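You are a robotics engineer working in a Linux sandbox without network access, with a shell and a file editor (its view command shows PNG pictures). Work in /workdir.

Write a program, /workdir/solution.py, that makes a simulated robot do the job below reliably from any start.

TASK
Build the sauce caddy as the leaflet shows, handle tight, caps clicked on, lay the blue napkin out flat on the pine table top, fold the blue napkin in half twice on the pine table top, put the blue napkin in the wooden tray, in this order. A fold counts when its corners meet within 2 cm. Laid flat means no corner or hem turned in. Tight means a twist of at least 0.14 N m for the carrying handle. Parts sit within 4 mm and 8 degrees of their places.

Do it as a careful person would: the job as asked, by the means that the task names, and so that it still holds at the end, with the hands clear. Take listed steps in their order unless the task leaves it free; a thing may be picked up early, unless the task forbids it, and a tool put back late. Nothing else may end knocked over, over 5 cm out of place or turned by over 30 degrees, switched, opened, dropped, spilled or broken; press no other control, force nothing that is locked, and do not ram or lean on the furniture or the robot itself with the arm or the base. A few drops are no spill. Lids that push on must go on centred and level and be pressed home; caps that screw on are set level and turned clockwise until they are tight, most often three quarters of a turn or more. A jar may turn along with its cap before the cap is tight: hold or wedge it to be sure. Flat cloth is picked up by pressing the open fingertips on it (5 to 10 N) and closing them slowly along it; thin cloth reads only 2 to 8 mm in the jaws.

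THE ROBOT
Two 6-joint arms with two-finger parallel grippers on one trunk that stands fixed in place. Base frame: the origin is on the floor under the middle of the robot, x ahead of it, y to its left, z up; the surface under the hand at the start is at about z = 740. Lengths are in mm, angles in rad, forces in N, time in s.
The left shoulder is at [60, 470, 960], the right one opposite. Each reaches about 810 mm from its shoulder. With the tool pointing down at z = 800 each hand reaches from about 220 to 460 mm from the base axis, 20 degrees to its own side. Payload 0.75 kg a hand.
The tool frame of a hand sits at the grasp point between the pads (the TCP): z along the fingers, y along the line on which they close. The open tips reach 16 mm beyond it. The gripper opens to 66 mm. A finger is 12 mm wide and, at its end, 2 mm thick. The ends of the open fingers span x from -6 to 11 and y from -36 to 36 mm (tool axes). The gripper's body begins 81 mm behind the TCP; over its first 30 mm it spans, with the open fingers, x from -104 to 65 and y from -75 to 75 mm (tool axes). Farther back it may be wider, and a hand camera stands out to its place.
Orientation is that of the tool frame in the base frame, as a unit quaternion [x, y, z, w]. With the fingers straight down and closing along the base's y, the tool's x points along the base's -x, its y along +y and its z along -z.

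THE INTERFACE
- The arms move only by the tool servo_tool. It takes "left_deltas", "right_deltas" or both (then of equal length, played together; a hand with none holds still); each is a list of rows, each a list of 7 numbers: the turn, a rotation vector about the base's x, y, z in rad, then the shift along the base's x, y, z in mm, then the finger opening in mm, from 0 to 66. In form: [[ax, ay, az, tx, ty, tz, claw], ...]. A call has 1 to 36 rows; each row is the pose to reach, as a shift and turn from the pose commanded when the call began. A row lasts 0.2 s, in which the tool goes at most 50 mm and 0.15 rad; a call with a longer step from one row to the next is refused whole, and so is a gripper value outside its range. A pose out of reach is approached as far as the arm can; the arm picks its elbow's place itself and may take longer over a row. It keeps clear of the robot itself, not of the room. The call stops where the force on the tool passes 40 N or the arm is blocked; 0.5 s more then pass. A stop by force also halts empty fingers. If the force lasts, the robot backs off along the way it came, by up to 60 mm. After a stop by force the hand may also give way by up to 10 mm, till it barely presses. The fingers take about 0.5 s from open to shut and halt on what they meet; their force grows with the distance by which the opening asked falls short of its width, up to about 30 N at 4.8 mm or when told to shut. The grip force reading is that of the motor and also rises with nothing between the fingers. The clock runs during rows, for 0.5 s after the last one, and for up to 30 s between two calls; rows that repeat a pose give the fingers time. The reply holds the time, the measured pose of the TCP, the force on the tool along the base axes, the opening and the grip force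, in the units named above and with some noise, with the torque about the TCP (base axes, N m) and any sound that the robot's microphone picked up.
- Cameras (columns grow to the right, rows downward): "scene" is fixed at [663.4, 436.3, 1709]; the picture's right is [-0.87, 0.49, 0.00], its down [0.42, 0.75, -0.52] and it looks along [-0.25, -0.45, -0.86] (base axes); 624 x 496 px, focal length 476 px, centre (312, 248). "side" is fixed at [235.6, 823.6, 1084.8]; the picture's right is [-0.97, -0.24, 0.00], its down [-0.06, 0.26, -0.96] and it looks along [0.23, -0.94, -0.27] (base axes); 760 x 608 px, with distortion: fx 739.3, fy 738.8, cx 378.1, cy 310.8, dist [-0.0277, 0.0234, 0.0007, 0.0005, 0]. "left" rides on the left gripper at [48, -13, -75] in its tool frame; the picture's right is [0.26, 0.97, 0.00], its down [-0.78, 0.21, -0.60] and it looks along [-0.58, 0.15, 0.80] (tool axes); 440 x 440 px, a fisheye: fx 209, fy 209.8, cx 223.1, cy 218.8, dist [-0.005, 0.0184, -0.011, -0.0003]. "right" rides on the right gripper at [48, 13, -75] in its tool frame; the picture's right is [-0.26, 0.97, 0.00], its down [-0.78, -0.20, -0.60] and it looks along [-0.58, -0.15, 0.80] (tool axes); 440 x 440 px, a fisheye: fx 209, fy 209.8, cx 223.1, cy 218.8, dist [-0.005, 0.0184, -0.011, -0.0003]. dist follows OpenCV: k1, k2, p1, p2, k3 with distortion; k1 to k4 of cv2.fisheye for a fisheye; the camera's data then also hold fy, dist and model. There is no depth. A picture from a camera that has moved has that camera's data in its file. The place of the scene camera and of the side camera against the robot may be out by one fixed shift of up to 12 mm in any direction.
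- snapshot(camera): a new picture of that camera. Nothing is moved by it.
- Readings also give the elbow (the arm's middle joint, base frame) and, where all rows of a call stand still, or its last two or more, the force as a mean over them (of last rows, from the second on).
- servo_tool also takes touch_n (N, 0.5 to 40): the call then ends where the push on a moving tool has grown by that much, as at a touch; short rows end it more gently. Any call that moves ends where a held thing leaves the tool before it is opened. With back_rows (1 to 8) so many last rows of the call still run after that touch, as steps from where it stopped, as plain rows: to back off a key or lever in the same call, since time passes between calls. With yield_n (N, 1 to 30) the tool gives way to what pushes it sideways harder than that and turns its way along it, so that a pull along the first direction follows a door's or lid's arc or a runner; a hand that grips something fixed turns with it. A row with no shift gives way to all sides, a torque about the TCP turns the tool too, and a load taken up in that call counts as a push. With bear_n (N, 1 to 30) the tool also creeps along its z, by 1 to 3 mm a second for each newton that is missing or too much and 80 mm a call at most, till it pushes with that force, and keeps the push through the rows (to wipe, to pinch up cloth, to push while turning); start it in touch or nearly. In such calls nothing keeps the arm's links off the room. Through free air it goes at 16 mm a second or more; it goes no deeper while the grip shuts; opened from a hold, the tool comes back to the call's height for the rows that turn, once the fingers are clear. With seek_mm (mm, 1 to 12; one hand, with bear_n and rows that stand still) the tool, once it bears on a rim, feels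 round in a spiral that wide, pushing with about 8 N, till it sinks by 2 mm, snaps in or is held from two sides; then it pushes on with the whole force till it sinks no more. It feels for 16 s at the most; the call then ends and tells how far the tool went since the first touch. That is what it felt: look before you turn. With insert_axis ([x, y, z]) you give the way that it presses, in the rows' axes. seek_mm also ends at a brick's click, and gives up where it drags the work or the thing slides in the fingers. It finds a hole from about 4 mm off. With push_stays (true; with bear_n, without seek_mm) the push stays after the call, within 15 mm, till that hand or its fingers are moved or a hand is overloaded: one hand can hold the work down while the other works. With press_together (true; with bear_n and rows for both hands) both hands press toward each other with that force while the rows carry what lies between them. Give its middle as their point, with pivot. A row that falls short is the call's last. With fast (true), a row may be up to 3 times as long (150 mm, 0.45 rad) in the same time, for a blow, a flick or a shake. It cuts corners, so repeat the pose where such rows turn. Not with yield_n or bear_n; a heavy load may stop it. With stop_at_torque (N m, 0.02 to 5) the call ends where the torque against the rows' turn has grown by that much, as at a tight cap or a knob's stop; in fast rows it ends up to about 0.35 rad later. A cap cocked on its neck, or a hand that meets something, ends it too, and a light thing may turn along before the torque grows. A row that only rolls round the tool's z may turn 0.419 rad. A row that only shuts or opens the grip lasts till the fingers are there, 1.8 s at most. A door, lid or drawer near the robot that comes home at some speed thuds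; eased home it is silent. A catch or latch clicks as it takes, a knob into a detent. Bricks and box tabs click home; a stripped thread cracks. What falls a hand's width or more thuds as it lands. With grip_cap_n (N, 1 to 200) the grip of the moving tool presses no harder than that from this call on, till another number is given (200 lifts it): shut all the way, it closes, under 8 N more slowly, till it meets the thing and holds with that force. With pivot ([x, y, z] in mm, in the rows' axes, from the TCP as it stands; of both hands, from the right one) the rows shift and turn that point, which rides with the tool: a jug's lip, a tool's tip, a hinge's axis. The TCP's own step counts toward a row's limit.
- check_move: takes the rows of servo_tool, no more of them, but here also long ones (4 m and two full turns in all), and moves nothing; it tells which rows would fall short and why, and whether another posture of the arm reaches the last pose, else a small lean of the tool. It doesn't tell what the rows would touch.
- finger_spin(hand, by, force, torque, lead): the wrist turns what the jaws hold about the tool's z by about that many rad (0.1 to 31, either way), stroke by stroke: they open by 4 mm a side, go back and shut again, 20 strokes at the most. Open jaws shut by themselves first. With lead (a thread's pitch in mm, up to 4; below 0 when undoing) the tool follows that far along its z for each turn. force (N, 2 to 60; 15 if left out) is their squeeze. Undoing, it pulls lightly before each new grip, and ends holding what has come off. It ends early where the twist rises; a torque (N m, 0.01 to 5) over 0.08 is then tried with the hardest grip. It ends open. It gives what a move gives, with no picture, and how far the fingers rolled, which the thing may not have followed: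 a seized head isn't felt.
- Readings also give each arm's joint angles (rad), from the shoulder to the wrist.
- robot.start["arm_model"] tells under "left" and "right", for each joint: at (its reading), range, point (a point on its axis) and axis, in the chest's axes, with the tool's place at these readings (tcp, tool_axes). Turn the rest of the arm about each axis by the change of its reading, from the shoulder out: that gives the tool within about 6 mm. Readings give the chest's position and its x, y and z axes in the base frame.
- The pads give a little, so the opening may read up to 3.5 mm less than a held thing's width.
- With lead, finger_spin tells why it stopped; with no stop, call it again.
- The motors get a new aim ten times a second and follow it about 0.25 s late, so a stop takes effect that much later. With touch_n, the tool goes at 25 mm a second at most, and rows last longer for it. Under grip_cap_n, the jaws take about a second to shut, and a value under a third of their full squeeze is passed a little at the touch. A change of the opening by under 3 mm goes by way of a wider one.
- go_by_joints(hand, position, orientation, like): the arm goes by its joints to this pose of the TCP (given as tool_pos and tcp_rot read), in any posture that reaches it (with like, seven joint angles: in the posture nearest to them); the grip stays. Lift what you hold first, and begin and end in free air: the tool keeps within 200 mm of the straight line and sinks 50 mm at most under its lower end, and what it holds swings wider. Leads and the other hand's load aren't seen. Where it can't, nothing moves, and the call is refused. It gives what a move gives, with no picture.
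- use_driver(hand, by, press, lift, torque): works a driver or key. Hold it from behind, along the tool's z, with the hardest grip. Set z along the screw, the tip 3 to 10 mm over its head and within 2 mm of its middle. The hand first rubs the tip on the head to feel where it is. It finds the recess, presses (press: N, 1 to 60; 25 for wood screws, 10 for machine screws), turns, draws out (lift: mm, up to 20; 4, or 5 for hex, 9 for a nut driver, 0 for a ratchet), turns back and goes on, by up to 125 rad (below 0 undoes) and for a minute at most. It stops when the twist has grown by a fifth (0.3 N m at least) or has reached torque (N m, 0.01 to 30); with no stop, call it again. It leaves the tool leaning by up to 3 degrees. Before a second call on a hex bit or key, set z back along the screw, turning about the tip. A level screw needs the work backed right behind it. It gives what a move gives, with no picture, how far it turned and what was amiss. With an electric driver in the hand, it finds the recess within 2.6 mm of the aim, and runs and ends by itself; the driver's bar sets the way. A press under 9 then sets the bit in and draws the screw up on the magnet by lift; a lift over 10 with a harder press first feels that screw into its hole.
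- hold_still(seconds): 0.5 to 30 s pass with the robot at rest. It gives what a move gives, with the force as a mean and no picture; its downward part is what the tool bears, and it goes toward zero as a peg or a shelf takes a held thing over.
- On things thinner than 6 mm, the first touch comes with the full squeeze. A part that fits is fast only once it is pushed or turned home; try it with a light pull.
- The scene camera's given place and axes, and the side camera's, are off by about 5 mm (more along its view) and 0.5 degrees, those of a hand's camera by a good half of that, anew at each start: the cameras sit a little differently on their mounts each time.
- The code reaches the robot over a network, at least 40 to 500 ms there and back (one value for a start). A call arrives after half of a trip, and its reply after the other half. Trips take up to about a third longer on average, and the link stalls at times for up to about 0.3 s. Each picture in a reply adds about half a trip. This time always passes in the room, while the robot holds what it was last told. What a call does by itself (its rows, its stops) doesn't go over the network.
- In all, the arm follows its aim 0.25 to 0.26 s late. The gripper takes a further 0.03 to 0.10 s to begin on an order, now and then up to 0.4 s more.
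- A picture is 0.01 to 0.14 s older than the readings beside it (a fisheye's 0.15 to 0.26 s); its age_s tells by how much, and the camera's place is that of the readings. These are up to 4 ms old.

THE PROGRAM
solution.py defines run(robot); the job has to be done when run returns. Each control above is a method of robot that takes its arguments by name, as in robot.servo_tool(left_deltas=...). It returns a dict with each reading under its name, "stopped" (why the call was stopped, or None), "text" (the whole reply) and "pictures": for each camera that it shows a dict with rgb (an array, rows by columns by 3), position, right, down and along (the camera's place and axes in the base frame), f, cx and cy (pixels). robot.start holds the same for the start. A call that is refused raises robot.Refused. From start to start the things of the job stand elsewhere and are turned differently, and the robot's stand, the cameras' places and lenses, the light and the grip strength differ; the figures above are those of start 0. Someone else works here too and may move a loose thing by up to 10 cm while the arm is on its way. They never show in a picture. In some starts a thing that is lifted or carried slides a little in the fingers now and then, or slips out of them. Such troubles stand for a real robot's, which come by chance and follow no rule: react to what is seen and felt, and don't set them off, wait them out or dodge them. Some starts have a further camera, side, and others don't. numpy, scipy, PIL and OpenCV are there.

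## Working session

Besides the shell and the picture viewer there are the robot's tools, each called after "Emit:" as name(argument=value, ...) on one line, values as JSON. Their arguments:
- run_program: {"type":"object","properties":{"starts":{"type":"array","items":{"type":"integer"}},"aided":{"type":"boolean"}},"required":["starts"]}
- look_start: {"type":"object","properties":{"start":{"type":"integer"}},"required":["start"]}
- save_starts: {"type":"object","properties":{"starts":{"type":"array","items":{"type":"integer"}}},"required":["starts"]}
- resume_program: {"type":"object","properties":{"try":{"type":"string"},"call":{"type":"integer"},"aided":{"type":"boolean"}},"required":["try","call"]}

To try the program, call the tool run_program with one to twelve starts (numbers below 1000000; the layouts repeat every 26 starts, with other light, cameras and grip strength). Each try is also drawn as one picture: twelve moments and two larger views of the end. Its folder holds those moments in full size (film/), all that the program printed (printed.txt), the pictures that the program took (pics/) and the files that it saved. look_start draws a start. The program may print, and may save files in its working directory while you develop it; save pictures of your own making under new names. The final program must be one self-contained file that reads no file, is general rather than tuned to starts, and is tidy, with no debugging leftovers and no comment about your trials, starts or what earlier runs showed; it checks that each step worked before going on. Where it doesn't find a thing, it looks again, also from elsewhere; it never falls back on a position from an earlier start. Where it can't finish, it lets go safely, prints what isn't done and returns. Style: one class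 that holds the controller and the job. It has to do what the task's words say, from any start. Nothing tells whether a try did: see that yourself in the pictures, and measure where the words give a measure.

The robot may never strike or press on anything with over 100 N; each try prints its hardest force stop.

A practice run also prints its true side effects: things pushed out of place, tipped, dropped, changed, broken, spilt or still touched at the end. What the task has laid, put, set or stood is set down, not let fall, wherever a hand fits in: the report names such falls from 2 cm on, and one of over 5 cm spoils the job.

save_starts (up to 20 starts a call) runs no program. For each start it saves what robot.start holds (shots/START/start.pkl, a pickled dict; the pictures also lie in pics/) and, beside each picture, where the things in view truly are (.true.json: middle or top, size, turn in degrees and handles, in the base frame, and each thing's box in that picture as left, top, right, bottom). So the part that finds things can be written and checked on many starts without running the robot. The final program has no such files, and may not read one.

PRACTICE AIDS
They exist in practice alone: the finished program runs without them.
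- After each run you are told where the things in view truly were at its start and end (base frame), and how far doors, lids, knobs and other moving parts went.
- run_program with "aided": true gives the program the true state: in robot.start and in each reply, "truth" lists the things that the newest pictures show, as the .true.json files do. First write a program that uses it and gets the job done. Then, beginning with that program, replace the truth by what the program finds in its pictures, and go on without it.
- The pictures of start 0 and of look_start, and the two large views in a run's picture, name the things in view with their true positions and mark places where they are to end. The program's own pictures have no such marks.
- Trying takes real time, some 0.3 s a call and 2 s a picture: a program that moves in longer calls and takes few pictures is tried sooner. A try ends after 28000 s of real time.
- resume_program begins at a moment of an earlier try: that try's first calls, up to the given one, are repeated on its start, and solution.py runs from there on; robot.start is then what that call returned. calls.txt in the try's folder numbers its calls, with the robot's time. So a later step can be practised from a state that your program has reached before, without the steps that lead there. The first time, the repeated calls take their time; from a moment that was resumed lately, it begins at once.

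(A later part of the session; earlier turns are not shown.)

```bash
cd /workdir; cat src/85_napkin.py
```

```text
    # ------------------------------------------------------------ handling cloth

    def fingertips(self, hand):
        pos, rot = self.tool(hand)
        return pos + rot @ FINGERTIP

    def upright(self, hand):
        """The tool's rotation, were it to point straight down."""
        return pointing(bearing(self.tool(hand)[1][:, 1]) - np.pi / 2)

    def leaning(self, hand, point, rot):
        """The tool's pose with its fingertips at a point, leaning out as far as reach demands."""
        axis, spare = unit(np.cross(point - SHOULDER[hand], UP)), .3 * ramp(point[2] - TABLE, 130, 250)
        for lean in np.arange(0, 1.65, .04):
            leant = turn(axis * lean) @ rot
            pose = point - leant @ FINGERTIP, leant
            q = self.joints_for(hand, pose)
            if q[1] < JOINT_HIGH[1] - .01 and q[2] > JOINT_LOW[2] + .15 + spare * ramp(q[4], .3, .8):
                break
        return pose

    def lead(self, ways, speed=.6, rest=1, **options):
        """Leads fingertips along ways of (point, rotation); tells whether all got there with cloth."""
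        tracks = {}
        for hand, way in ways.items():
            start = (self.fingertips(hand), self.tool(hand)[1])
            tracks[hand] = self.line(hand, [self.leaning(hand, *pose) for a, b in zip([start, *way], way)
                                            for pose in between(a, b, 3)])
        if self.apart(tracks) > min(0, self.apart({hand: track[:1] for hand, track in tracks.items()}) - 10):
            self.follow(tracks, speed, rest, **options)
        return self.holds(ways) and all(norm(self.fingertips(hand) - way[-1][0]) < 35
                                        for hand, way in ways.items())

    def lift(self, hands, height, speed=.6):
        return self.lead({hand: [(self.fingertips(hand) + UP * height, self.tool(hand)[1])]
                          for hand in hands}, speed)

    def holds(self, hands):
        return all(self.gap(hand) > .7 and self.arms[hand].gap == 0 for hand in hands)

    def look_past_arms(self, name):
        """A view in which the arms and the caddy are masked."""
        view = self.isolate(self.look(name), self.things['table'])
        for hand in set(HANDS) - {name}:
            centres, radii = self.arm_spheres(hand, [self.joints(hand)])
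            sizes = (radii + 12) * view.focal[0] / norm(centres[0] - view.pos)
            for pixel, size in zip(np.clip(project(view, centres[0]), -2000, 2000), sizes):
                for mask in (view.free, view.real):
                    cv2.circle(mask, pixel.astype(int).tolist(), int(size) + 1, 0, -1)
        return view

    def view_napkin(self):
        """The napkin's outline, as the fixed camera and both hands see it from above."""
        for _ in range(4):
            poses, near = {}, self.napkin
            for hand in HANDS:
                place = np.array([np.clip(near[0], 340, 400), near[1] + 230 * SIDE[hand], TABLE + 240])
                poses[hand] = self.leaning(hand, place, pointing(-1.4 * SIDE[hand], .55))
                self.arms[hand].gap = OPEN
            self.swing_to(poses, rest=2)
            views = [self.look_past_arms(name) for name in ('scene', *HANDS)]
            outline = cloth_outline(views, at_height(near, TABLE + 2), 300, 450, 2)
            self.recheck(views, self.things['tray'])
            self.draw('view', views, outline)
            if outline is None:
                views = self.overview() + self.sweep()
                outline = cloth_outline(views, self.things['table'].pos + UP * 2, 350, 700, 5)
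            if outline is not None:
                self.napkin = outline.mean(0)
                if norm(self.napkin - near) < 130 and len(views) == 3:
                    return outline
        raise RuntimeError('the napkin is not to be found')

    def pinch_options(self, hand, spot, turning):
        """Costs and poses for setting the fingertips on a spot and turning afterward, the best first."""
        if distance_to(self.things['tray'], spot.pos) < spot.width / 2 + 12:
            return []
        poses, penalties = [], []
        for step, tilt in product(range(24), (0, .15, .3, .5, .7, .9, -.15, -.3, -.5, -.7, -.9)):
            heading = bearing(spot.across) + np.pi / 2 + step * np.pi / 12
            pos, rot = pinch_pose(spot.pos, pointing(heading, tilt))
            poses.append((pos, rot))
            q = self.joints_for(hand, (pos, rot))
            penalties.append(spot.strict * abs(wrap(step * np.pi / 12, np.pi)) + 1.5 * abs(tilt)
                             + 5 * ramp(abs(q[5]), 1.6, 2.6) + 3 * ramp(q[1], 1.16, 1.2)
                             + 9 * ramp(abs(wrap(heading + turning + spot.spin + .8 * SIDE[hand])), 2, 2.5)
                             + 5 * ramp(pos[0] - rot[0, 2] * HAND_LENGTH, 260, 220))
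        cost = self.awkwardness(hand, poses, OPEN, HOVER) + penalties
        return [(cost[i], poses[i]) for i in np.argsort(cost)[:25] if np.isfinite(cost[i])]

    def pinch_poses(self, spots):
        """The cost of getting at these spots, one for each hand named, and the poses for it."""
        best, turning = (np.inf, None), 0.
        if len(spots) == 2 and spots['left'].width > 1:
            turning = np.pi / 2 - bearing(spots['left'].pos - spots['right'].pos)
        for choice in product(*[self.pinch_options(hand, spot, turning) for hand, spot in spots.items()]):
            cost, poses = sum(c[0] for c in choice), dict(zip(spots, (c[1] for c in choice)))
            if cost < best[0]:
                room = self.apart({hand: [self.joints_for(hand, pose)] for hand, pose in poses.items()})
                cost += 3 * np.exp(-room / 25) if room > 20 else np.inf
            if cost < best[0]:
                best = (cost, poses)
        return best

    def share_out(self, *spots):
        """The cost of getting at one spot or two, and which hand is to take which."""
        choices = [dict(zip(hands, spots)) for hands in permutations(HANDS)]
        costs = [self.pinch_poses(choice)[0] for choice in choices]
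        return min(costs), choices[np.argmin(costs)]

    def hover(self, spots):
        """Brings the hands to just above their spots; tells whether they can get there."""
        _, poses = self.pinch_poses(spots)
        if poses is None:
            return False
        for hand in set(HANDS) - set(spots):
            self.park(hand)
        for hand, spot in spots.items():
            self.arms[hand].gap = spot.width
            spot.rot = turn(np.cross(spot.across, UP) * spot.dip) @ poses[hand][1]
        self.swing_to({hand: self.overhead(hand, pose, TABLE + 130) for hand, pose in poses.items()})
        self.follow({hand: self.line(hand, [raised(pose, 45)]) for hand, pose in poses.items()}, .6, rest=2)
        return all(norm(self.tool(hand)[0] - raised(pose, 45)[0]) < 25 for hand, pose in poses.items())

    def aim(self, spots):
        """Corrects the spots by what each hand sees from just above; tells whether the cloth is there."""
        for hand, spot in spots.items():
            middle = at_height(spot.tip + spot.inward * 15, TABLE + 3)
            outline = cloth_outline([self.look_past_arms(hand)], middle, 36, 36, 1)
            if outline is None:
                return False
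            depths = outline @ spot.inward
            cap = outline[depths < depths.min() + 14].mean(0)
            shift = at_height(cap - spot.inward * (cap @ spot.inward - depths.min() + 1) - spot.tip, 0)
            self.say('AIM', hand, shift.round(1), round(shift @ spot.inward, 1), 'dip', round(spot.rot[2, 1] * np.sign(spot.rot[:, 1] @ spot.across), 2), spot.width, spot.depth)
            if norm(shift) > 30:
                return False
            spot.pos, spot.tip = spot.pos + shift, spot.tip + shift
        return True

    def touch_down(self, spots, force):
        for hand, spot in spots.items():
            self.settle(hand, raised(pinch_pose(spot.pos, spot.rot), 8), 2.)
        self.stay(spots, 6, **bearing_down(force))

    def pinch(self, spots):
        """Presses the fingertips on the cloth, level, shuts them along it and lifts a little."""
        self.touch_down(spots, 8)
        for _ in range(2):
            closing = {hand: self.tool(hand)[1][:, 1] for hand in spots}
            self.send({hand: [(np.zeros(3), turn(np.cross(UP, y) * (y[2] - spots[hand].rot[2, 1])))] * 3
                       for hand, y in closing.items()}, **bearing_down(8))
        self.say('LANDED', {hand: [*(self.fingertips(hand) - spot.pos).round(1).tolist(), round(float(dip_of(spot, self.tool(hand)[1])), 3)] for hand, spot in spots.items()})
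        self.slide_fingers(spots, 0., {hand: np.r_[np.cross(spot.across, UP) * spot.roll, spot.anchor / 2]
                                       for hand, spot in spots.items()}, **bearing_down(8))
        self.say('SHUT', {hand: [*(self.fingertips(hand) - spot.pos).round(1).tolist(), round(float(dip_of(spot, self.tool(hand)[1])), 3)] for hand, spot in spots.items()})
        return self.lift(spots, 15, .3)

    def take(self, spots):
        """Pinches the cloth up; a hand that misses it tries again, wider and at another slant."""
        if not self.hover(spots):
            return False
        for slant in (.02, -.05, .03, 0):
            if not self.aim(spots):
                return False
            self.pinch(spots)
            spots = {hand: spot for hand, spot in spots.items() if not self.holds([hand])}
            if not spots:
                return True
            for hand, spot in spots.items():
                self.arms[hand].gap = spot.width = min(spot.width + 7, OPEN)
                spot.pos = spot.pos + spot.anchor * 4
                spot.rot = turn(np.cross(spot.across, UP) * slant) @ spot.rot
            self.lead({hand: [(at_height(spot.pos, TABLE + 45), spot.rot)] for hand, spot in spots.items()}, rest=3)
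        return False

    def release(self, hands, drifts=None):
        self.slide_fingers(hands, 30., drifts)
        self.lift(hands, 100, .4)

    def give_up_hold(self):
        """Lowers whatever cloth a hand still holds onto the table, and lets go of it."""
        holding = [hand for hand in HANDS if self.holds([hand])]
        if len(holding) == 1 and self.fingertips(*holding)[2] > TABLE + 110:
            self.trail(*holding)
        if holding:
            self.lead({hand: [(at_height(self.fingertips(hand), TABLE + 15), self.tool(hand)[1])]
                       for hand in holding})
            self.slide_fingers(holding, 40.)
        for hand in HANDS:
            if self.fingertips(hand)[2] < TABLE + 80:
                self.lift([hand], 100)

    # ------------------------------------------------------------ laying the napkin flat

    def choose_bench(self):
        """The middle of a free patch of table, within reach of both hands, to spread the napkin on."""
        table, tray, leaflet = (self.things[name] for name in ('table', 'tray', 'leaflet'))
        places = grid((420, 0, TABLE), 30, 300, 5)
        patches = places[:, None] + grid(np.zeros(3), NAPKIN / 2, NAPKIN / 2, 30)
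        room = np.minimum(room_among([table, leaflet], patches) - 20, room_among([leaflet, tray], patches) - 35)
        wish = (400, min(0, table.pos[1] + 130), TABLE)
        return places[(norm(places - wish) - 10 * np.minimum(room.min(1), 0)).argmin()]

    def trail(self, hand):
        """Lets the cloth hang from one hand, and draws it out along the table."""
        def way(*stations):
            return {hand: [(np.array([390, first + (last - first) * share, TABLE + z]), pointing(-1.3 * SIDE[hand]))
                           for share, z in stations]}

        first = np.clip(self.bench[1] + (-170 if hand == 'left' else 230), -200, 200)
        last = np.clip(first + 410 * SIDE[hand], self.bench[1] - 140, self.things['caddy'].pos[1] - 210)
        return (self.lift([hand], 150, 1.) and self.lead(way((0, 400)), 1., rest=4)
                and self.lead(way((.4, 290), (.88, 65))) and self.lead(way((.95, 30), (1, 10))))

    def hang_out(self, place):
        """Raises the cloth with both hands and brings them side by side, leaning apart as need be."""
        chord = self.fingertips('left') - self.fingertips('right')
        start = (self.fingertips('right') + chord / 2, rot_z(bearing(chord) - np.pi / 2))
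        end, ways = (place + UP * 335, np.eye(3)), {}
        for lean in (.2, .4, .6, .8):
            holds = {hand: (np.array([0, SIDE[hand] * norm(chord) / 2, 0]),
                            rot_x(-lean * SIDE[hand]) @ start[1].T @ self.upright(hand)) for hand in HANDS}
            if self.apart({hand: [self.joints_for(hand, self.leaning(hand, *compose(raised(end, -300), hold)))]
                           for hand, hold in holds.items()}) > 25:
                break
        for hand, hold in holds.items():
            now = compose(invert(start), (self.fingertips(hand), self.tool(hand)[1]))
            ways[hand] = list(map(compose, between(start, end, 4), between(now, hold, 4)))
        return self.lead(ways) and {hand: hold[1] for hand, hold in holds.items()}

    def span(self):
        return norm(self.fingertips('left') - self.fingertips('right'))

    def tauten(self, force=3):
        """Draws the hands apart until the cloth between them is taut."""
        for hand in HANDS * 2:
            before = self.span()
            self.stay([hand], 14, bear_n=force, insert_axis=[0, SIDE[hand], 0])
            if self.span() < before + 12 or not self.holds(HANDS):
                break
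        self.hang('taut')

    def spread(self, sense):
        """Lets the cloth hang taut between both hands; lays it out toward the robot, or away at -1."""
        def ways(*stations):
            return {hand: [(np.array([x, self.bench[1] + SIDE[hand] * self.span() / 2, TABLE + z]), rot)
                           for x, z in stations] for hand, rot in rots.items()}

        rots = self.lift(HANDS, 120) and self.hang_out(self.bench)
        if not rots:
            return False
        self.tauten()
        depth = np.interp(self.span(), (180, 255, 380), (310, 280, 210))
        first, last = np.clip(self.bench[0] + sense * 230, 190, 640), self.bench[0] - sense * 134 + 6
        return (self.lead(ways((first, depth + 30)), rest=4)
                and self.lead(ways(*[(first + (last - first) * share, z)
                                     for share, z in ((.03, depth + 12), (.26, depth - 35), (.92, 20), (1, 6))])))

    def take_by_hem(self, outline, crease, least):
        """Spreads the cloth by the ends of what looks most like a hem; tells whether that was done."""
        for pair in likely_hems(outline, crease)[:4]:
            cost, spots = self.share_out(*[corner_spot(*ends) for ends in permutations(pair.ends)])
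            self.say('PAIR', round(pair.score, 2), [c.pos[:2].round().tolist() for c in pair.ends], cost)
            if pair.score > least and cost < 16:
                chord = spots['left'].pos - spots['right'].pos
                beyond = (outline.mean(0) - spots['right'].pos) @ np.cross(chord, UP) > 0
                self.sense = -self.sense if beyond else -1
                return self.take(spots) and self.spread(self.sense)
        return None

    def take_by_tip(self, outline):
        """Trails the cloth by a corner that sticks far out."""
        for corner in sorted(corners_of(outline), key=lambda c: 30 * c.angle - norm(c.pos - outline.mean(0))):
            cost, spots = self.share_out(corner_spot(corner))
            if cost < 8:
                return self.take(spots) and self.trail(*spots)
        raise RuntimeError('no hand can get at the napkin')

    def smooth_corners(self, spots):
        """Pins the cloth with one finger, and strokes its corner flat with the other."""
        if self.hover(spots):
            self.touch_down(spots, 6)
            closing = {hand: self.tool(hand)[1][:, 1] for hand in spots}
            drifts = {hand: np.r_[0, 0, 0, P['drift'] * y * np.sign(y @ spots[hand].across)]
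                      for hand, y in closing.items()}
            self.slide_fingers(spots, max(spot.stroke for spot in spots.values()), drifts, **bearing_down(6))
            self.lift(spots, 80)
            self.hang('smoothed')

    def lay_flat(self):
        """Takes the napkin up and lays it out anew until it lies flat; gives its corners."""
        crease, before = None, 0.
        for attempt in range(18):
            outline = self.view_napkin()
            self.bench = self.choose_bench()
            self.say('FLAW', flaw(outline, FLAT, FLAT), sides_of(quadrangle(outline)).round())
            if flaw(outline, FLAT, FLAT) < 30 and norm((self.napkin - self.bench) * (1.7, 1, 0)) < 70:
                for hem in P['hems']:
                    self.smooth_corners({hand: stroke_spot(corner_of(quadrangle(outline), hem, LEFT * SIDE[hand]))
                                         for hand in HANDS})
                outline = self.view_napkin()
                self.say('FLAW', flaw(outline, FLAT, FLAT), sides_of(quadrangle(outline)).round())
                if flaw(outline, FLAT, FLAT) < 16:
                    return quadrangle(outline)
            share = area(outline) / NAPKIN ** 2
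            stuck = crease is not None and share < min(.5, 1.05 * before)
            done = None if stuck else self.take_by_hem(outline, crease, .3 if attempt else 1.5)
            crease = self.fingertips('left')[0] if done else None
            if done is None:
                done = self.take_by_tip(outline)
            if done:
                self.napkin = self.bench
                if crease and P['iron']:
                    ways = {hand: unit(self.fingertips(hand) - at_height(self.bench, self.fingertips(hand)[2])) for hand in HANDS}
                    closing = {hand: self.upright(hand)[:, 1] for hand in HANDS}
                    self.hang('spread')
                    self.slide_fingers(HANDS, 30., {hand: np.r_[0, 0, 0, -.4 * y * np.sign(y @ ways[hand])] for hand, y in closing.items()})
                    self.hang('open')
                    self.press_corners({hand: self.fingertips(hand) + way * 12 for hand, way in ways.items()})
                    self.lift(HANDS, 100)
                else:
                    self.release([hand for hand in HANDS if self.holds([hand])])
            self.give_up_hold()
            before = share
        raise RuntimeError('the napkin would not lie flat')

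    # ------------------------------------------------------------ folding and putting away

    def fold(self, corners, bite, height):
        """Takes the far corners up and turns them over onto the near ones, letting go at this height."""
        def ways(*stations):
            ends = {hand: inside(target, *P['aim']) for hand, target in targets.items()}
            chord = ends['left'] - ends['right']
            excess = unit(chord) * max(norm(chord) - span, 0)
            ends = {hand: end - excess * (SIDE[hand] + P['open side'] * (span < HALVED)) / 2 for hand, end in ends.items()}
            return {hand: [(at_height(start + (ends[hand] - start) * share, TABLE + z),
                            rot_x(-SIDE[hand] * .25 * ramp(span, 200, 120) * ramp(z, -5, 50))
                            @ rot_z(spots[hand].spin * min(1, 1.2 * share)) @ spots[hand].rot)
                           for share, z in stations] for hand, start in starts.items()}

        spots = {hand: fold_spot(corner_of(corners, FAR, LEFT * SIDE[hand]), bite) for hand in HANDS}
        targets = {hand: corner_of(corners, -FAR, LEFT * SIDE[hand]) for hand in HANDS}
        if not self.take(spots):
            return False
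        self.hang('held')
        starts = {hand: self.fingertips(hand) for hand in HANDS}
        span = norm(spots['left'].tip - spots['right'].tip) - P['narrow'] * bite
        if not self.lead(ways((.08, 50), (.25, 90), (.5, 108)), .4, rest=2):
            return False
        self.hang('up')
        self.measure_corners(targets.values())
        if not (self.lead(ways((.7, 88), (.9, 48), (.98, 24)), .35, rest=2) and self.lead(ways((1, height)), .3)):
            return False
        self.hang('down')
        outward = {hand: -inward_of(target) for hand, target in targets.items()}
        self.slide_fingers(HANDS, 30., {hand: np.r_[0, 0, 0, -.3 * way] for hand, way in outward.items()})
        self.hang('open')
        if P['wipe']:
            self.press_corners({hand: self.fingertips(hand) + way * P['wipe'] for hand, way in outward.items()})
        self.lift(HANDS, 100, .4)
        self.hang('off')
        self.napkin = corners.mean(0) - FAR * HALVED / 2
        return True

    def press_corners(self, places):
        """Brings the fingertips over corners that stand up, and presses these flat."""
        self.lead({hand: [(place, self.tool(hand)[1])] for hand, place in places.items()}, .3)
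        self.stay(places, 4, **bearing_down(4))
        self.hang('pressed')

    def fold_across(self, corners):
        return self.fold(corners, P['bite1'], 9)

    def view_corners(self, corners):
        """Close views of corners from their open side, one for each hand named."""
        ways = {hand: [(corner.pos - inward_of(corner) * 40 + UP * z, pointing(bearing(inward_of(corner))))
                       for z in (110, 28)] for hand, corner in corners.items()}
        for hand in ways:
            self.arms[hand].gap = OPEN
        self.swing_to({hand: self.leaning(hand, *way[0]) for hand, way in ways.items()})
        self.lead(ways, rest=3)
        views = [self.look_past_arms(hand) for hand in ways]
        self.say('CLOSE', list(ways))
        self.lift(ways, 80)
        return views

    def measure_corners(self, corners):
        """Fits corners of the cloth to what the cameras see; gives the least share of edge found in place."""
        views = [self.look_past_arms(name) for name in ('scene', *HANDS)]
        return min([self.measure(views, corner, [0, 0, .06, 25, 25, 0], reaches=(40, 25, 14, 8, 5))
                    for corner in corners])

    def fold_along(self, corners):
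        if np.ptp(corners[:, 1]) > np.ptp(corners[:, 0]):
            self.swivel(corners)
            corners = quadrangle(self.view_napkin())
        return self.fold(corners, P['bite2'], 12)

    def swivel(self, corners):
        """Slides the napkin round by a quarter turn under the fingertips."""
        spots = {hand: press_spot(inside(corner_of(corners, -FAR * SIDE[hand], LEFT * SIDE[hand]), 32, 32))
                 for hand in HANDS}
        if not self.hover(spots):
            return
        self.touch_down(spots, 3)
        start = (corners.mean(0), corner_of(corners, FAR, LEFT).rot)
        way = between(start, (at_height(self.bench, start[0][2]), rot_z(-np.pi / 2)), 4)
        self.lead({hand: [compose(pose, compose(invert(start), (self.fingertips(hand), self.upright(hand))))
                          for pose in way] for hand in HANDS}, .4, **bearing_down(3))
        self.hang('swivelled')
        self.lift(HANDS, 80)
        self.napkin = self.bench

    def draw_into_tray(self, corners):
        """Takes the folded napkin by its closed corner and draws it, low, over a corner of the tray."""
        hand, back = 'right', corner_of(corners, FAR, LEFT * P['open side'])
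        self.find_tray()
        tray, spot = self.things['tray'], fold_spot(back, P['bite3'])
        entry = least_turned(tray.rot @ rot_z(np.pi / 4), rot_z(bearing(tray.pos - self.bench - FAR * 60)))[:, 0]
        spot.spin = wrap(bearing(entry) - bearing(-spot.inward))
        if not self.take({hand: spot}):
            return False
        self.hang('held')
        start, rim = at_height(self.fingertips(hand), TABLE), tray.pos - entry * 120
        curve = CubicHermiteSpline((0, 1), (start, rim), norm(rim - start) * np.array([-spot.inward, entry]))
        hold = rot_z(-bearing(-spot.inward)) @ self.upright(hand)
        way = [(curve(t) + UP * min(P['high'], 300 * t), rot_z(bearing(curve(t, 1))) @ hold) for t in np.linspace(0, 1, 9)[1:]]
        if not self.lead({hand: way}, .4):
            return False
        self.hang('rim')
        if not self.lead({hand: [(tray.pos + UP * (P['high'] + 10), way[-1][1])]}, .3):
            return False
        self.hang('mid')
        if not self.lead({hand: [(tray.pos + entry * x + UP * z, way[-1][1]) for x, z in ((50, 55), (72, 18))]}, .3):
            return False
        self.hang('down')
        self.release([hand], {hand: np.r_[0, 0, 0, -entry / 2]})
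        self.hang('laid')
        self.napkin = tray.pos
        return True

    def find_tray(self):
        """Measures the tray anew; gives the views of it."""
        tray = self.things['tray']
        for _ in range(3):
            if tray.pos is None:
                self.locate(tray)
            close = self.look_at(tray.pos, grid(tray.pos + UP * 270, 120, 120, 60))
            views = [self.look_past_arms('scene')] + close
            if self.recheck(views, tray):
                return views
            tray.pos = None
        raise RuntimeError('the tray is not to be found')

    def view_in_tray(self):
        """The napkin's outline if it lies wholly in the tray, else None."""
        view, tray = self.find_tray()[-1], self.things['tray']
        outline = cloth_outline([view], tray.pos + UP * 10, 250, 250, 2)
        self.draw('tray', [view], outline)
        if outline is None or abs((outline - tray.pos) @ tray.rot).max() > BOX['tray'][0] - 4:
            return None
        return outline

    def put_napkin_away(self):
        """Goes from step to step as each is seen to have worked, and back if the napkin is upset."""
        steps = [(self.fold_across, FLAT), (self.fold_along, HALVED), (self.draw_into_tray, HALVED)]
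        self.heap = np.zeros((0, 3))
        for _ in range(5):
            self.steps_done = 1
            corners, size = self.lay_flat(), (FLAT, FLAT)
            self.steps_done = 2
            for _ in range(8):
                step, length = steps[self.steps_done - 2]
                self.say('STEP', step.__name__)
                step(corners)
                self.give_up_hold()
                stowed = self.view_in_tray() if step == self.draw_into_tray else None
                outline = self.view_napkin() if stowed is None else stowed
                corners = quadrangle(outline)
                self.say('FLAW', flaw(outline, HALVED, length), sides_of(corners).round())
                if flaw(outline, HALVED, length) < 40 and (step != self.draw_into_tray or stowed is not None):
                    self.steps_done, size = self.steps_done + 1, (HALVED, length)
                elif flaw(outline, *size) > 13:
                    break
                if self.steps_done == len(STEPS):
                    return
        raise RuntimeError('the napkin would not stay neatly folded')

    # ------------------------------------------------------------ the job

    def free_hands(self):
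        """Sets down whatever the hands hold, and takes them out of the way."""
        for hand, arm in self.arms.items():
            if arm.load is not None and arm.load.kind == 'caddy':
                self.lower(hand, at_height(arm.load.pos, TABLE))
                self.let_go(hand)
            elif arm.load is not None:
                spots = self.free_spots(arm.load)
                self.set_down(hand, spots[(norm(spots - arm.load.pos) + norm(spots - SHOULDER[hand]).clip(450)).argmin()])
        self.give_up_hold()
        for hand in HANDS:
            self.park(hand)

    def attempt(self, step, *arguments):
        """Tells whether a step could be done; if not, says why and frees the hands."""
        try:
            step(*arguments)
            return True
        except (RuntimeError, self.robot.Refused) as trouble:
            print(f'Trouble: {trouble}.')
        if step != self.free_hands:
            self.attempt(self.free_hands)
        return False

    def run(self):
        if self.attempt(self.survey) and self.attempt(self.build_caddy):
            self.say('BUILT')
            self.steps_done = 1
            for step in (self.free_hands, self.put_napkin_away, self.free_hands):
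                self.attempt(step)
        print('Not done: ' + '; '.join(STEPS[self.steps_done:]) if STEPS[self.steps_done:] else 'All done.')
```

```bash
cd /workdir; cat src/25_cloth.py; cat src/50_motion.py
```

```text
# ---------------------------------------------------------------- the napkin's shape

def cloth_at(views, points):
    """Which points look like cloth in all the views that can tell."""
    cloth = bare = 0
    for view in views:
        pixels = project(view, points)
        weight = sample(view.real, pixels) * view.focal[0] / norm(points - view.pos)
        cloth += weight * sample(view.maps['cloth'], pixels)
        bare += weight * sample(view.maps['bare'], pixels)
    return cloth > len(views) * bare + .1


def cloth_outline(views, centre, half_x, half_y, step):
    """The largest patch of cloth on a level, as points 1 mm apart that run anticlockwise."""
    points = grid(centre, half_x, half_y, step).reshape(-1, int(2 * half_x / step) + 1, 3)
    mask = cv2.morphologyEx(cloth_at(views, points).astype(np.uint8), cv2.MORPH_OPEN, np.ones((3, 3)))
    contours, _ = cv2.findContours(mask, cv2.RETR_EXTERNAL, cv2.CHAIN_APPROX_NONE)
    contour = max(contours, key=cv2.contourArea, default=None)
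    if contour is None or cv2.contourArea(contour) * step ** 2 < 600:
        return None
    edge = gaussian_filter1d(points[contour[::-1, 0, 1], contour[::-1, 0, 0]], 1, axis=0, mode='wrap')
    run = np.cumsum(norm(edge - np.roll(edge, 1, 0)))
    return np.transpose([np.interp(np.arange(run[-1]), run, axis, period=run[-1]) for axis in edge.T])


def area(outline):
    return np.cross(outline, np.roll(outline, -1, 0))[:, 2].sum() / 2


def edge_line(run):
    """A point on the straight line through a run of points, and its direction along the run."""
    dx, dy, x, y = cv2.fitLine(run[:, :2].astype(np.float32), cv2.DIST_HUBER, 0, .01, .01).ravel()
    direction = np.array([dx, dy, 0.])
    return np.array([x, y, run[0, 2]]), direction * np.sign((run[-1] - run[0]) @ direction)


def crossing(line, other):
    return line[0] + line[1] * (np.cross(other[0] - line[0], other[1])[2]
                                / (np.cross(line[1], other[1])[2] + 1e-9))


def corners_of(outline):
    """The outline's salient corners, anticlockwise."""
    ahead, behind = np.roll(outline, -24, 0) - outline, np.roll(outline, 24, 0) - outline
    angles = (bearing(behind.T) - bearing(ahead.T)) % (2 * np.pi)
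    corners = []
    for index in np.flatnonzero((angles < 2.6) & (angles == minimum_filter1d(angles, 41, mode='wrap'))):
        first, second = [edge_line(outline[(index + sign * np.arange(8, 45)) % len(outline)])
                         for sign in (1, -1)]
        pos = crossing(first, second)
        blunt = norm(outline[index] - pos)
        angle = (bearing(second[1]) - bearing(first[1])) % (2 * np.pi)
        corners.append(Record(index=index, pos=pos if blunt < 7 else outline[index], angle=angle,
                              inward=rot_z(angle / 2) @ first[1], blunt=blunt))
    return corners


def quadrangle(outline):
    """Where the four straight sides that fit an outline meet, anticlockwise."""
    box = cv2.boxPoints(cv2.minAreaRect(outline[:, :2].astype(np.float32)))
    ends = sorted(norm(outline[:, :2] - corner).argmin() for corner in box)
    sides = [edge_line(outline[np.linspace(a, b, 60)[6:-6].astype(int) % len(outline)])
             for a, b in zip(ends, [*ends[1:], ends[0] + len(outline)])]
    return np.array([crossing(sides[k - 1], sides[k]) for k in range(4)])


def cloth_corner(pos, facing, side):
    """A corner whose frame's x points out over its hem, and whose flank is on the left (1) or right (-1)."""
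    return Record(name='corner', kind='corner', colour='cloth', side=side, pos=pos, rot=rot_z(bearing(facing)))


def corner_of(corners, hem, flank):
    """The corner between the sides that face these two ways."""
    facings = unit(np.cross(np.roll(corners, -1, 0) - corners, UP))
    k = (facings @ hem).argmax()
    side = int(np.cross(hem, flank)[2])
    return cloth_corner(corners[(k + (side > 0)) % 4], facings[k], side)


def inside(corner, from_hem, from_flank):
    return at_height(corner.pos - corner.rot @ (from_hem, corner.side * from_flank, 0), TABLE)


def inward_of(corner):
    return unit(inside(corner, 1, 1) - inside(corner, 0, 0))


def sides_of(corners):
    return norm(np.roll(corners, -1, 0) - corners)


def flaw(outline, width, length):
    """By how much an outline misses a rectangle of this size: in a side, a diagonal or a corner."""
    corners = quadrangle(outline)
    diagonals = norm(corners[:2] - corners[2:])
    return max(*abs(np.sort(sides_of(corners)) - (width, width, length, length)),
               abs(diagonals[0] - diagonals[1]) / 2, *norm(outline[:, None] - corners).min(0))


def likely_hems(outline, crease):
    """Pairs of corners with a long, straight edge between them, the most like a hem first.

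    Edges along the crease, the line by which the cloth was last held, count for less.
    """
    pairs = []
    for a, b in permutations(corners_of(outline), 2):
        length = norm(b.pos - a.pos)
        run = np.roll(outline, -a.index, 0)[:(b.index - a.index) % len(outline)]
        bulge = (run - a.pos) @ np.cross(unit(b.pos - a.pos), UP)
        score = min(length, 290) / 100 - max(length - 315, 0) / 15 - bulge.max() / 30 + bulge.min() / 80
        for corner in (a, b):
            score -= max(corner.angle - 1.6, .3 * (1.4 - corner.angle), 0) + min(corner.blunt, 10) / 30
        if crease is not None and max(abs(a.pos[0] - crease), abs(b.pos[0] - crease)) < 60:
            score -= 2
        if length > 165 and score > 0:
            pairs.append(Record(score=score, ends=(a, b)))
    return sorted(pairs, key=lambda pair: -pair.score)


def nip_spot(tip, inward, across, depth, width):
    """Where and how to pin the cloth with one finger and sweep its tip up against it with the other."""
    return Record(tip=tip, inward=inward, depth=depth, pos=tip + inward * depth, across=across, width=width,
                  strict=4, anchor=across, dip=.03, roll=.006, spin=0.)


def dip_of(spot, rot):
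    """By what angle the tool's outer finger is lower than its inner one."""
    return rot[2, 1] * np.sign(rot[:, 1] @ spot.across)


def corner_spot(corner, other=None):
    """The nip for a corner, at best nearly square to the hem that leads to another."""
    across = corner.inward
    if other is not None:
        normal = unit(np.cross(UP, other.pos - corner.pos))
        across = unit(across + normal * (normal @ across) * 1.4)
    return nip_spot(corner.pos, corner.inward, across, P['depth'], 30.)


def press_spot(pos):
    """Where to set the shut fingers on the cloth."""
    return Record(pos=pos, across=FAR, width=1., strict=0, anchor=np.zeros(3), dip=0., spin=0.)


def stroke_spot(corner, depth=24., flank=24.):
    """Where to set the shut fingers behind a corner, and how far to open them over it."""
    spot = press_spot(inside(corner, depth, flank))
    way = spot.pos - inside(corner, 0, 0)
    spot.across, spot.stroke, spot.strict, spot.dip = unit(way), min(norm(way) + 10, OPEN), 4, P['sdip']
    return spot


def fold_spot(corner, bite):
    """The nip that takes all layers of a corner, this far along its diagonal, to turn it over."""
    spot = nip_spot(corner.pos, inward_of(corner), inward_of(corner), (bite - 5) / 2, bite + 5.)
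    spot.dip, spot.roll, spot.spin = .02, .001, -corner.side * P['spin']
    return spot


def bearing_down(force):
    return dict(bear_n=force, insert_axis=[0, 0, -1])


P = dict(depth=12., sdip=-.02, drift=.65, narrow=1.2, aim=(17, 16), wipe=20, spin=1.45, bite1=28, bite2=35, bite3=45, high=65, hems=(-FAR, FAR), iron=0,
         **{'open side': -1})
class Job:
    """Controls the robot and does the job. A step that can't be done raises RuntimeError."""

    def __init__(self, robot):
        self.robot = robot
        self.reading = dict(robot.start)
        self.snaps = self.steps_done = 0
        self.things = {}
        self.heap = np.zeros((0, 3))
        self.bench = self.napkin = None
        self.sense = -1
        self.cameras = {}
        self.arms = {}
        for name, picture in robot.start['pictures'].items():
            camera = self.cameras[name] = Record(pine=None, mount=self.camera_pose(picture))
            if name in HANDS:
                camera.mount = compose(invert(self.read_pose(name)), camera.mount)
                camera.error = unknown([.006] * 3 + [3, 3, 6])
                self.arms[name] = Record(
                    error=unknown([.025, .02, .02, .06, .04, .05, 5, 5, 5]), gap=OPEN, load=None,
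                    play=np.radians([.08, .5, .4, .15, .25, .1]), slack=np.zeros(6))
            else:
                camera.error = unknown([.009] * 3 + [8, 8, 12])

    # ------------------------------------------------------------ moving

    def call(self, control, **arguments):
        reply = getattr(self.robot, control)(**arguments)
        self.reading.update(reply)
        self.snaps += any(line.startswith('heard') and 'snap' in line for line in reply['text'].split('\n'))
        self.follow_up()
        return reply

    def read_pose(self, hand):
        return (np.array(self.reading[hand + '_tool_pos'], float),
                Rotation.from_quat(self.reading[hand + '_tcp_rot']).as_matrix())

    def gap(self, hand):
        return self.reading[hand + '_finger_gap']

    def joints(self, hand):
        return inverse(hand, *self.read_pose(hand), self.reading[hand + '_joint angles'][4])

    def joints_for(self, hand, pose, roll=0.):
        error = self.arms[hand].error.value
        return inverse(hand, pose[0] - error[6:], pose[1], roll) - error[:6]

    def tool(self, hand, joints=None):
        """Where the tool truly is, now or at these joint readings."""
        error = self.arms[hand].error.value
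        pos, rot = forward(hand, (self.joints(hand) if joints is None else joints) + error[:6])
        return pos + error[6:], rot

    def send(self, steps, **options):
        """Plays (shift, turn) steps, counted from the present command, in calls of legal size."""
        still = (np.zeros(3), np.eye(3))
        rows = {hand: [still] for hand in steps}
        for row in zip(*steps.values()):
            count = 1 + int(max(max(norm(pos - done[-1][0]) / 49.5,
                                    norm(turn_vector(rot @ done[-1][1].T)) / .148)
                                for (pos, rot), done in zip(row, rows.values())))
            for step, done in zip(row, rows.values()):
                done += between(done[-1], step, count)
        for first in range(0, max(map(len, rows.values())) - 1, 36):
            reply = self.call('servo_tool', **options, **{
                hand + '_deltas': [np.r_[turn_vector(rot @ done[first][1].T), pos - done[first][0],
                                         self.arms[hand].gap].tolist()
                                   for pos, rot in done[first + 1:first + 37]]
                for hand, done in rows.items()})
            if reply['stopped'] or 'out of reach' in reply['text']:
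                return {**reply, 'stopped': reply['stopped'] or 'out of reach'}
        return reply

    def stay(self, hands, rows, **options):
        return self.send({hand: [(np.zeros(3), np.eye(3))] * rows for hand in hands}, **options)

    def grip(self, hand, gap, **options):
        self.arms[hand].gap = gap
        return self.stay([hand], 4, **options)

    def slide_fingers(self, hands, gap, drifts=None, **options):
        """Opens or shuts the fingers slowly; for each mm that they shut, a hand turns and shifts by its drift."""
        for _ in range(4):
            count = int(max(abs(gap - self.gap(hand)) for hand in hands) / 4) + 2
            rows = {}
            for hand in hands:
                gaps = np.clip([*np.linspace(self.gap(hand), gap, count), gap, gap], 0, OPEN)
                moves = np.outer(gaps[0] - gaps[1:], drifts[hand] if drifts else np.zeros(6))
                rows[hand + '_deltas'] = np.c_[moves, gaps[:-1]].tolist()
                self.arms[hand].gap = gap
            reply = self.call('servo_tool', **rows, **options)
            if not reply['stopped'] and all(abs(self.gap(hand) - gap) < 10 for hand in hands):
                break

    def follow(self, tracks, speed=1., rest=0, **options):
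        """Moves along tracks of joint angles, leading each joint by the lag that weight and friction cause."""
        poses = [[forward(hand, q) for q in track] for hand, track in tracks.items()]
        lengths = np.max([[max(norm(b[0] - a[0]) / 36, norm(turn_vector(b[1] @ a[1].T)) / .11)
                           for a, b in zip(way, way[1:])] for way in poses], 0)
        marks = np.r_[0, np.cumsum(lengths + 1e-6)]
        time = np.linspace(0, 1, int(marks[-1] / speed) + 3)[1:]
        eased = marks[-1] * (time - .1 * np.sin(2 * np.pi * time) - .025 * np.sin(4 * np.pi * time))
        steps, before = {}, {}
        for hand, track in tracks.items():
            arm = self.arms[hand]
            before[hand], last, steps[hand] = arm.slack, track[0], []
            start = forward(hand, last - sag(last) + arm.slack * arm.play)
            for q in np.transpose([np.interp(eased, marks, joint) for joint in np.transpose(track)]):
                arm.slack = np.clip(arm.slack + (q - last) / .0015, -1, 1)
                pos, rot = forward(hand, q - sag(q) + arm.slack * arm.play)
                steps[hand].append((pos - start[0], rot @ start[1].T))
                last = q
            steps[hand] += steps[hand][-1:] * rest
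        reply = self.send(steps, **options)
        if not (reply['stopped'] or options) and marks[-1] < 5:
            for hand, track in tracks.items():
                arm = self.arms[hand]
                reversal = (arm.slack - before[hand]) * (abs(track[-1] - track[0]) > .02)
                short = np.clip(track[-1] - self.joints(hand), -.012, .012)
                arm.play = np.clip(arm.play + .07 * reversal * short, 0, .022)
        return reply

    def line(self, hand, poses, start=None):
        """The track that leads straight from pose to pose."""
        track = [self.joints(hand) if start is None else start]
        for a, b in zip([self.tool(hand, track[0]), *poses], poses):
            for pose in between(a, b, 12):
                track.append(self.joints_for(hand, pose, track[-1][3]))
        return track

    def swing(self, hand, pose):
        """The track on which all joints turn evenly to a pose."""
        return list(np.linspace(self.joints(hand), self.joints_for(hand, pose), 25))

    def move(self, hand, *poses, **options):
        return self.follow({hand: self.line(hand, poses)}, **options)

    def settle(self, hand, pose, tolerance=1.5, tries=4):
        """Moves to a pose, and on until the soft arm has really got there."""
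        for _ in range(tries):
            pos, rot = self.tool(hand)
            if (norm((pose[0] - pos) * (1, 1, .4)) < tolerance
                    and norm(turn_vector(pose[1] @ rot.T)) < .015 * tolerance):
                return True
            if self.move(hand, pose, speed=.5, rest=1)['stopped']:
                break
        return False

    def empty_hands(self):
        return [hand for hand in HANDS if self.arms[hand].gap > 0]

    def rest_pose(self, hand):
        return np.array([290., 600. * SIDE[hand], 1060.]), pointing(.3 * SIDE[hand])
```

```bash
cd /workdir/dev; cat build.py; cat t.py; cat x2.py; cat tv.py fs.py; cat ff; ls
```

```text
"""build.py final | build.py dev 'python statements using job'"""
import sys,glob
src=''.join(open(f).read() for f in sorted(glob.glob('/workdir/src/*.py')))
open('/workdir/dev/sol.py','w').write(src)
if len(sys.argv)>1:
    if sys.argv[1]=='dev':
        body=sys.argv[2] if len(sys.argv)>2 else 'job.run()'
        if body.endswith('.py'): body=open(body).read()
        src+='\n\nBODY='+repr(body)+'\n'+open('/workdir/dev/wrap.py').read()
    open('/workdir/solution.py','w').write(src)
compile(src,'x','exec')
KEYS= {2658: 'A', 3767: 'B', 3521: 'A', 3511: 'B', 2606: 'A', 3220: 'B', 3480: 'A', 3650: 'B', 3090: 'A', 2650: 'B', 3626: 'A', 3557: 'B'}
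rng=np.random.default_rng(int(abs(job.reading['left_tool_pos'][0]*10+job.reading['right_tool_pos'][1]*1000)))
key=KEYS.get(int(round(job.reading['left_tool_pos'][0]*10)),'A')
def clear(job,t,to):
    for _ in range(3):
        c=job.grasp_costs('right',t,(t.pos,t.rot),22)
        if job.pick('right',t,TILTS[c.argmin()]):
            s=job.free_spots(t);job.set_down('right',s[norm(s-to).argmin()]);break
        if t.pos is None:job.locate(t)
def prep(job):
    job.survey();job.say('VAR',key)
    c=job.things['caddy'];d=rot_z(.245)@LEFT;R=pointing(.245-np.pi/2);p=at_height(c.pos-d*92,TABLE+36)
    job.park('right');job.arms['left'].gap=OPEN;job.travel('left',(p+UP*70,R));job.move('left',(p,R),speed=.4,rest=1);job.move('left',(p+d*105,R),speed=.3,rest=1)
    job.move('left',(p+d*90,R),(p+d*90+UP*120,R));c.pos=np.array([366.,273,TABLE]);job.park('left')
    job.attempt(clear,job,job.things['handle'],(430,-620,TABLE))
    job.attempt(clear,job,min((t for t in job.things.values() if t.kind=='cap'),key=lambda t:abs(t.pos[1])),(560,-620,TABLE))
    job.heap=np.zeros((0,3));job.free_hands();job.say('BUILT')
    job.choose_bench=lambda:np.array([420.,-20,TABLE]);job.bench=job.choose_bench()
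def cycle(job,tray):
    c=job.lay_flat()
    for step in (job.fold_across,job.fold_along):
        for _ in range(3):
            job.say('STEP',step.__name__);r=step(c);job.give_up_hold();c=quadrangle(job.view_napkin())
            if r:break
    if tray:
        job.say('STEP tray');job.draw_into_tray(c);job.give_up_hold();job.view_in_tray()
def limit(T):
    view=job.view_napkin
    def v():
        o=view()
        if job.reading['t']>T:raise KeyError('time')
        return o
    job.view_napkin=v
P.update(dict(A=dict(hems=(FAR,),bite1=35,bite2=42,high=55),B=dict(hems=(),iron=1,bite1=28,bite2=35,high=70))[key])
prep(job);limit(540)
c=job.lay_flat();del job.view_napkin
def do(step,c):
    job.say('STEP',step.__name__,key);r=step(c);job.give_up_hold();o=job.view_napkin();c=quadrangle(o)
    job.say('FLAW',flaw(o,146,290 if step==job.fold_across else 146),sides_of(c).round());return r,c
r,c=do(job.fold_across,c)
if not r:r,c=do(job.fold_across,c)
job.attempt(job.view_corners,{h:corner_of(c,-FAR,LEFT*SIDE[h]) for h in HANDS})
r,c=do(job.fold_along,c)
if not r:r,c=do(job.fold_along,c)
job.attempt(job.view_corners,{'left':corner_of(c,-FAR,LEFT)})
job.say('STEP tray');r=job.draw_into_tray(c);job.give_up_hold();o=job.view_in_tray()
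rng=np.random.default_rng(int(abs(job.reading['left_tool_pos'][0]*10+job.reading['right_tool_pos'][1]*1000)))
key=KEYS.get(int(round(job.reading['left_tool_pos'][0]*10)),'A')
def clear(job,t,to):
    for _ in range(3):
        c=job.grasp_costs('right',t,(t.pos,t.rot),22)
        if job.pick('right',t,TILTS[c.argmin()]):
            s=job.free_spots(t);job.set_down('right',s[norm(s-to).argmin()]);break
        if t.pos is None:job.locate(t)
def prep(job):
    job.survey();job.say('VAR',key)
    c=job.things['caddy'];d=rot_z(.245)@LEFT;R=pointing(.245-np.pi/2);p=at_height(c.pos-d*92,TABLE+36)
    job.park('right');job.arms['left'].gap=OPEN;job.travel('left',(p+UP*70,R));job.move('left',(p,R),speed=.4,rest=1);job.move('left',(p+d*105,R),speed=.3,rest=1)
    job.move('left',(p+d*90,R),(p+d*90+UP*120,R));c.pos=np.array([366.,273,TABLE]);job.park('left')
    job.attempt(clear,job,job.things['handle'],(430,-620,TABLE))
    job.attempt(clear,job,min((t for t in job.things.values() if t.kind=='cap'),key=lambda t:abs(t.pos[1])),(560,-620,TABLE))
    job.heap=np.zeros((0,3));job.free_hands();job.say('BUILT')
    job.choose_bench=lambda:np.array([420.,-20,TABLE]);job.bench=job.choose_bench()
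def cycle(job,tray):
    c=job.lay_flat()
    for step in (job.fold_across,job.fold_along):
        for _ in range(3):
            job.say('STEP',step.__name__);r=step(c);job.give_up_hold();c=quadrangle(job.view_napkin())
            if r:break
    if tray:
        job.say('STEP tray');job.draw_into_tray(c);job.give_up_hold();job.view_in_tray()
def limit(T):
    view=job.view_napkin
    def v():
        o=view()
        if job.reading['t']>T:raise KeyError('time')
        return o
    job.view_napkin=v
"""tv.py run size n [starts]: last n top views per start"""
import sys,glob,cv2,numpy as np
sz=int(sys.argv[2]);n=int(sys.argv[3]);rows=[]
for d in sorted(glob.glob(f'/workdir/runs/{int(sys.argv[1]):03d}_start*'),key=lambda d:int(d.split('start')[1])):
    s=d.split('start')[1]
    if sys.argv[4:] and s not in sys.argv[4:]:continue
    T=[cv2.resize(cv2.imread(f)[30:-30,30:-30],(sz,sz),interpolation=cv2.INTER_AREA) for f in sorted(glob.glob(d+'/top_*.png'))][-n:]
    T+=[0*T[0]]*(n-len(T));r=np.hstack(T);cv2.putText(r,s,(2,12),0,.45,(0,0,200));rows.append(r)
cv2.imwrite('/workdir/v/a.png',np.vstack(rows))
"""fold stats"""
import sys,glob,re,numpy as np
n=lambda v:np.linalg.norm(v,axis=-1)
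f=lambda a:str(np.round(a).astype(int).tolist()).replace(', ',',')
for d in sorted(glob.glob(f'/workdir/runs/{int(sys.argv[1]):03d}_start*'),key=lambda d:int(d.split('start')[1])):
    ev=[]
    for l in open(d+'/log.txt'):
        if m:=re.search(r'^(\d+) .*(?:HANG|NAP) (\w+) (\[\[.*?\]\])',l):
            t=re.search(r'tips \[(.*?)\] \[(.*?)\]',l);ev.append((m[2],np.array(eval(m[3]),float),t and np.array([t[1].split(),t[2].split()],float),l))
        elif m:=re.search(r'STEP (.*)',l):ev.append(('STEP',m[1],None,l))
        elif m:=re.search(r'FLAW (\S+)',l):ev.append(('FLAW',round(float(m[1])),None,l))
    if not any(e[0]=='STEP' for e in ev):continue
    print('==',d.split('start')[1]);o='';step=''
    for i,(k,C,T,l) in enumerate(ev):
        if k=='FLAW':
            if step:o+=f' fl{C}'
            continue
        if k=='STEP':
            if not step:o=f'  flat z{f(V[:,2]-741)} s{f(n(V-np.roll(V,1,0)))}'
            print(o);o='  '+C+' @'+l.split()[0];step=C
            if step.startswith('fold_across'):
                ix=np.argsort(V[:,0]);near=sorted(ix[:2],key=lambda i:-V[i,1]);far=sorted(ix[2:],key=lambda i:-V[i,1])
            continue
        if step.startswith('fold_across'):
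            if k in('down','open','off'):o+=f' {k} '+f(C[far]-C[near])
        elif step:
            o+=f' {k} {f(n(C[near]-C[far]))}'
            if k in('off','laid','down','held'):o+=f'/{n(C[:,None]-C).max():.0f}'
        V=C
    print(o)
#!/bin/bash
# ff run: log + side views + final top view
grep -h "FREE\|FLAW\|STEP\|SHUT\|LEVEL\|HANG\|NAP\|LANDED\|AIM\|STOP\|Error\|measure corner\|False" ../runs/$(printf %03d $1)_start*/log.txt | sed "s/, /,/g; s/  */ /g" | cut -c1-200
MM=${MM:-330} python3 fv.py $1 400 4 $(ls -d ../runs/$(printf %03d $1)_start* | sed 's/.*start//')
python3 - <<F
import cv2,glob,numpy as np
a=cv2.imread("../v/a.png");T=[cv2.resize(cv2.imread(f)[45:-45,45:-45],(240,240)) for f in sorted(glob.glob("../runs/$(printf %03d $1)_start*/top_*.png"))][-(a.shape[0]//240):]
T+=[0*a[:240,:240]]*(a.shape[0]//240-len(T));cv2.imwrite("../v/a.png",np.hstack([a,np.vstack(T)]))
F
__pycache__
a.py
base0.py
base1.py
bc.py
body
build.py
cal1.pkl
cal1.py
cal2.py
cal3.py
cal4.py
cal5.py
cal6.py
cl
clv.py
cu.py
cx.py
cz.py
e.py
e1.py
ed.py
fc.py
ff
fl
fr.py
fr2.py
fs.py
fv.py
hl.py
hm.py
hooks.py
hv.py
hw.py
j.py
k.py
keep15.pkl
keys.py
ks.pkl
ks.py
ks2.py
lay.py
lg
m1.py
m2.py
m3.py
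m4.py
mont.py
mp.py
nl
o1.txt
o2.txt
pc.py
plan0.py
pm
pq.py
pt.pkl
pt.py
pv.py
q.py
q2.py
replay.py
rl.py
s1.py
s2.py
sa.py
sag.py
sm.py
smoke.py
sol.py
sp.py
sq.py
src_bak1
src_bak10
src_bak11
src_bak12
src_bak13
src_bak14
src_bak15
src_bak2
src_bak3
src_bak4
src_bak5
src_bak6
src_bak7
src_bak8
src_bak9
st.py
t.py
tm
tr.py
traced.txt
tv.py
v.py
vis0.py
vis1.py
vis2.py
w.py
world.py
wrap.py
x1.py
x2.py
x3.py
x4.py
```

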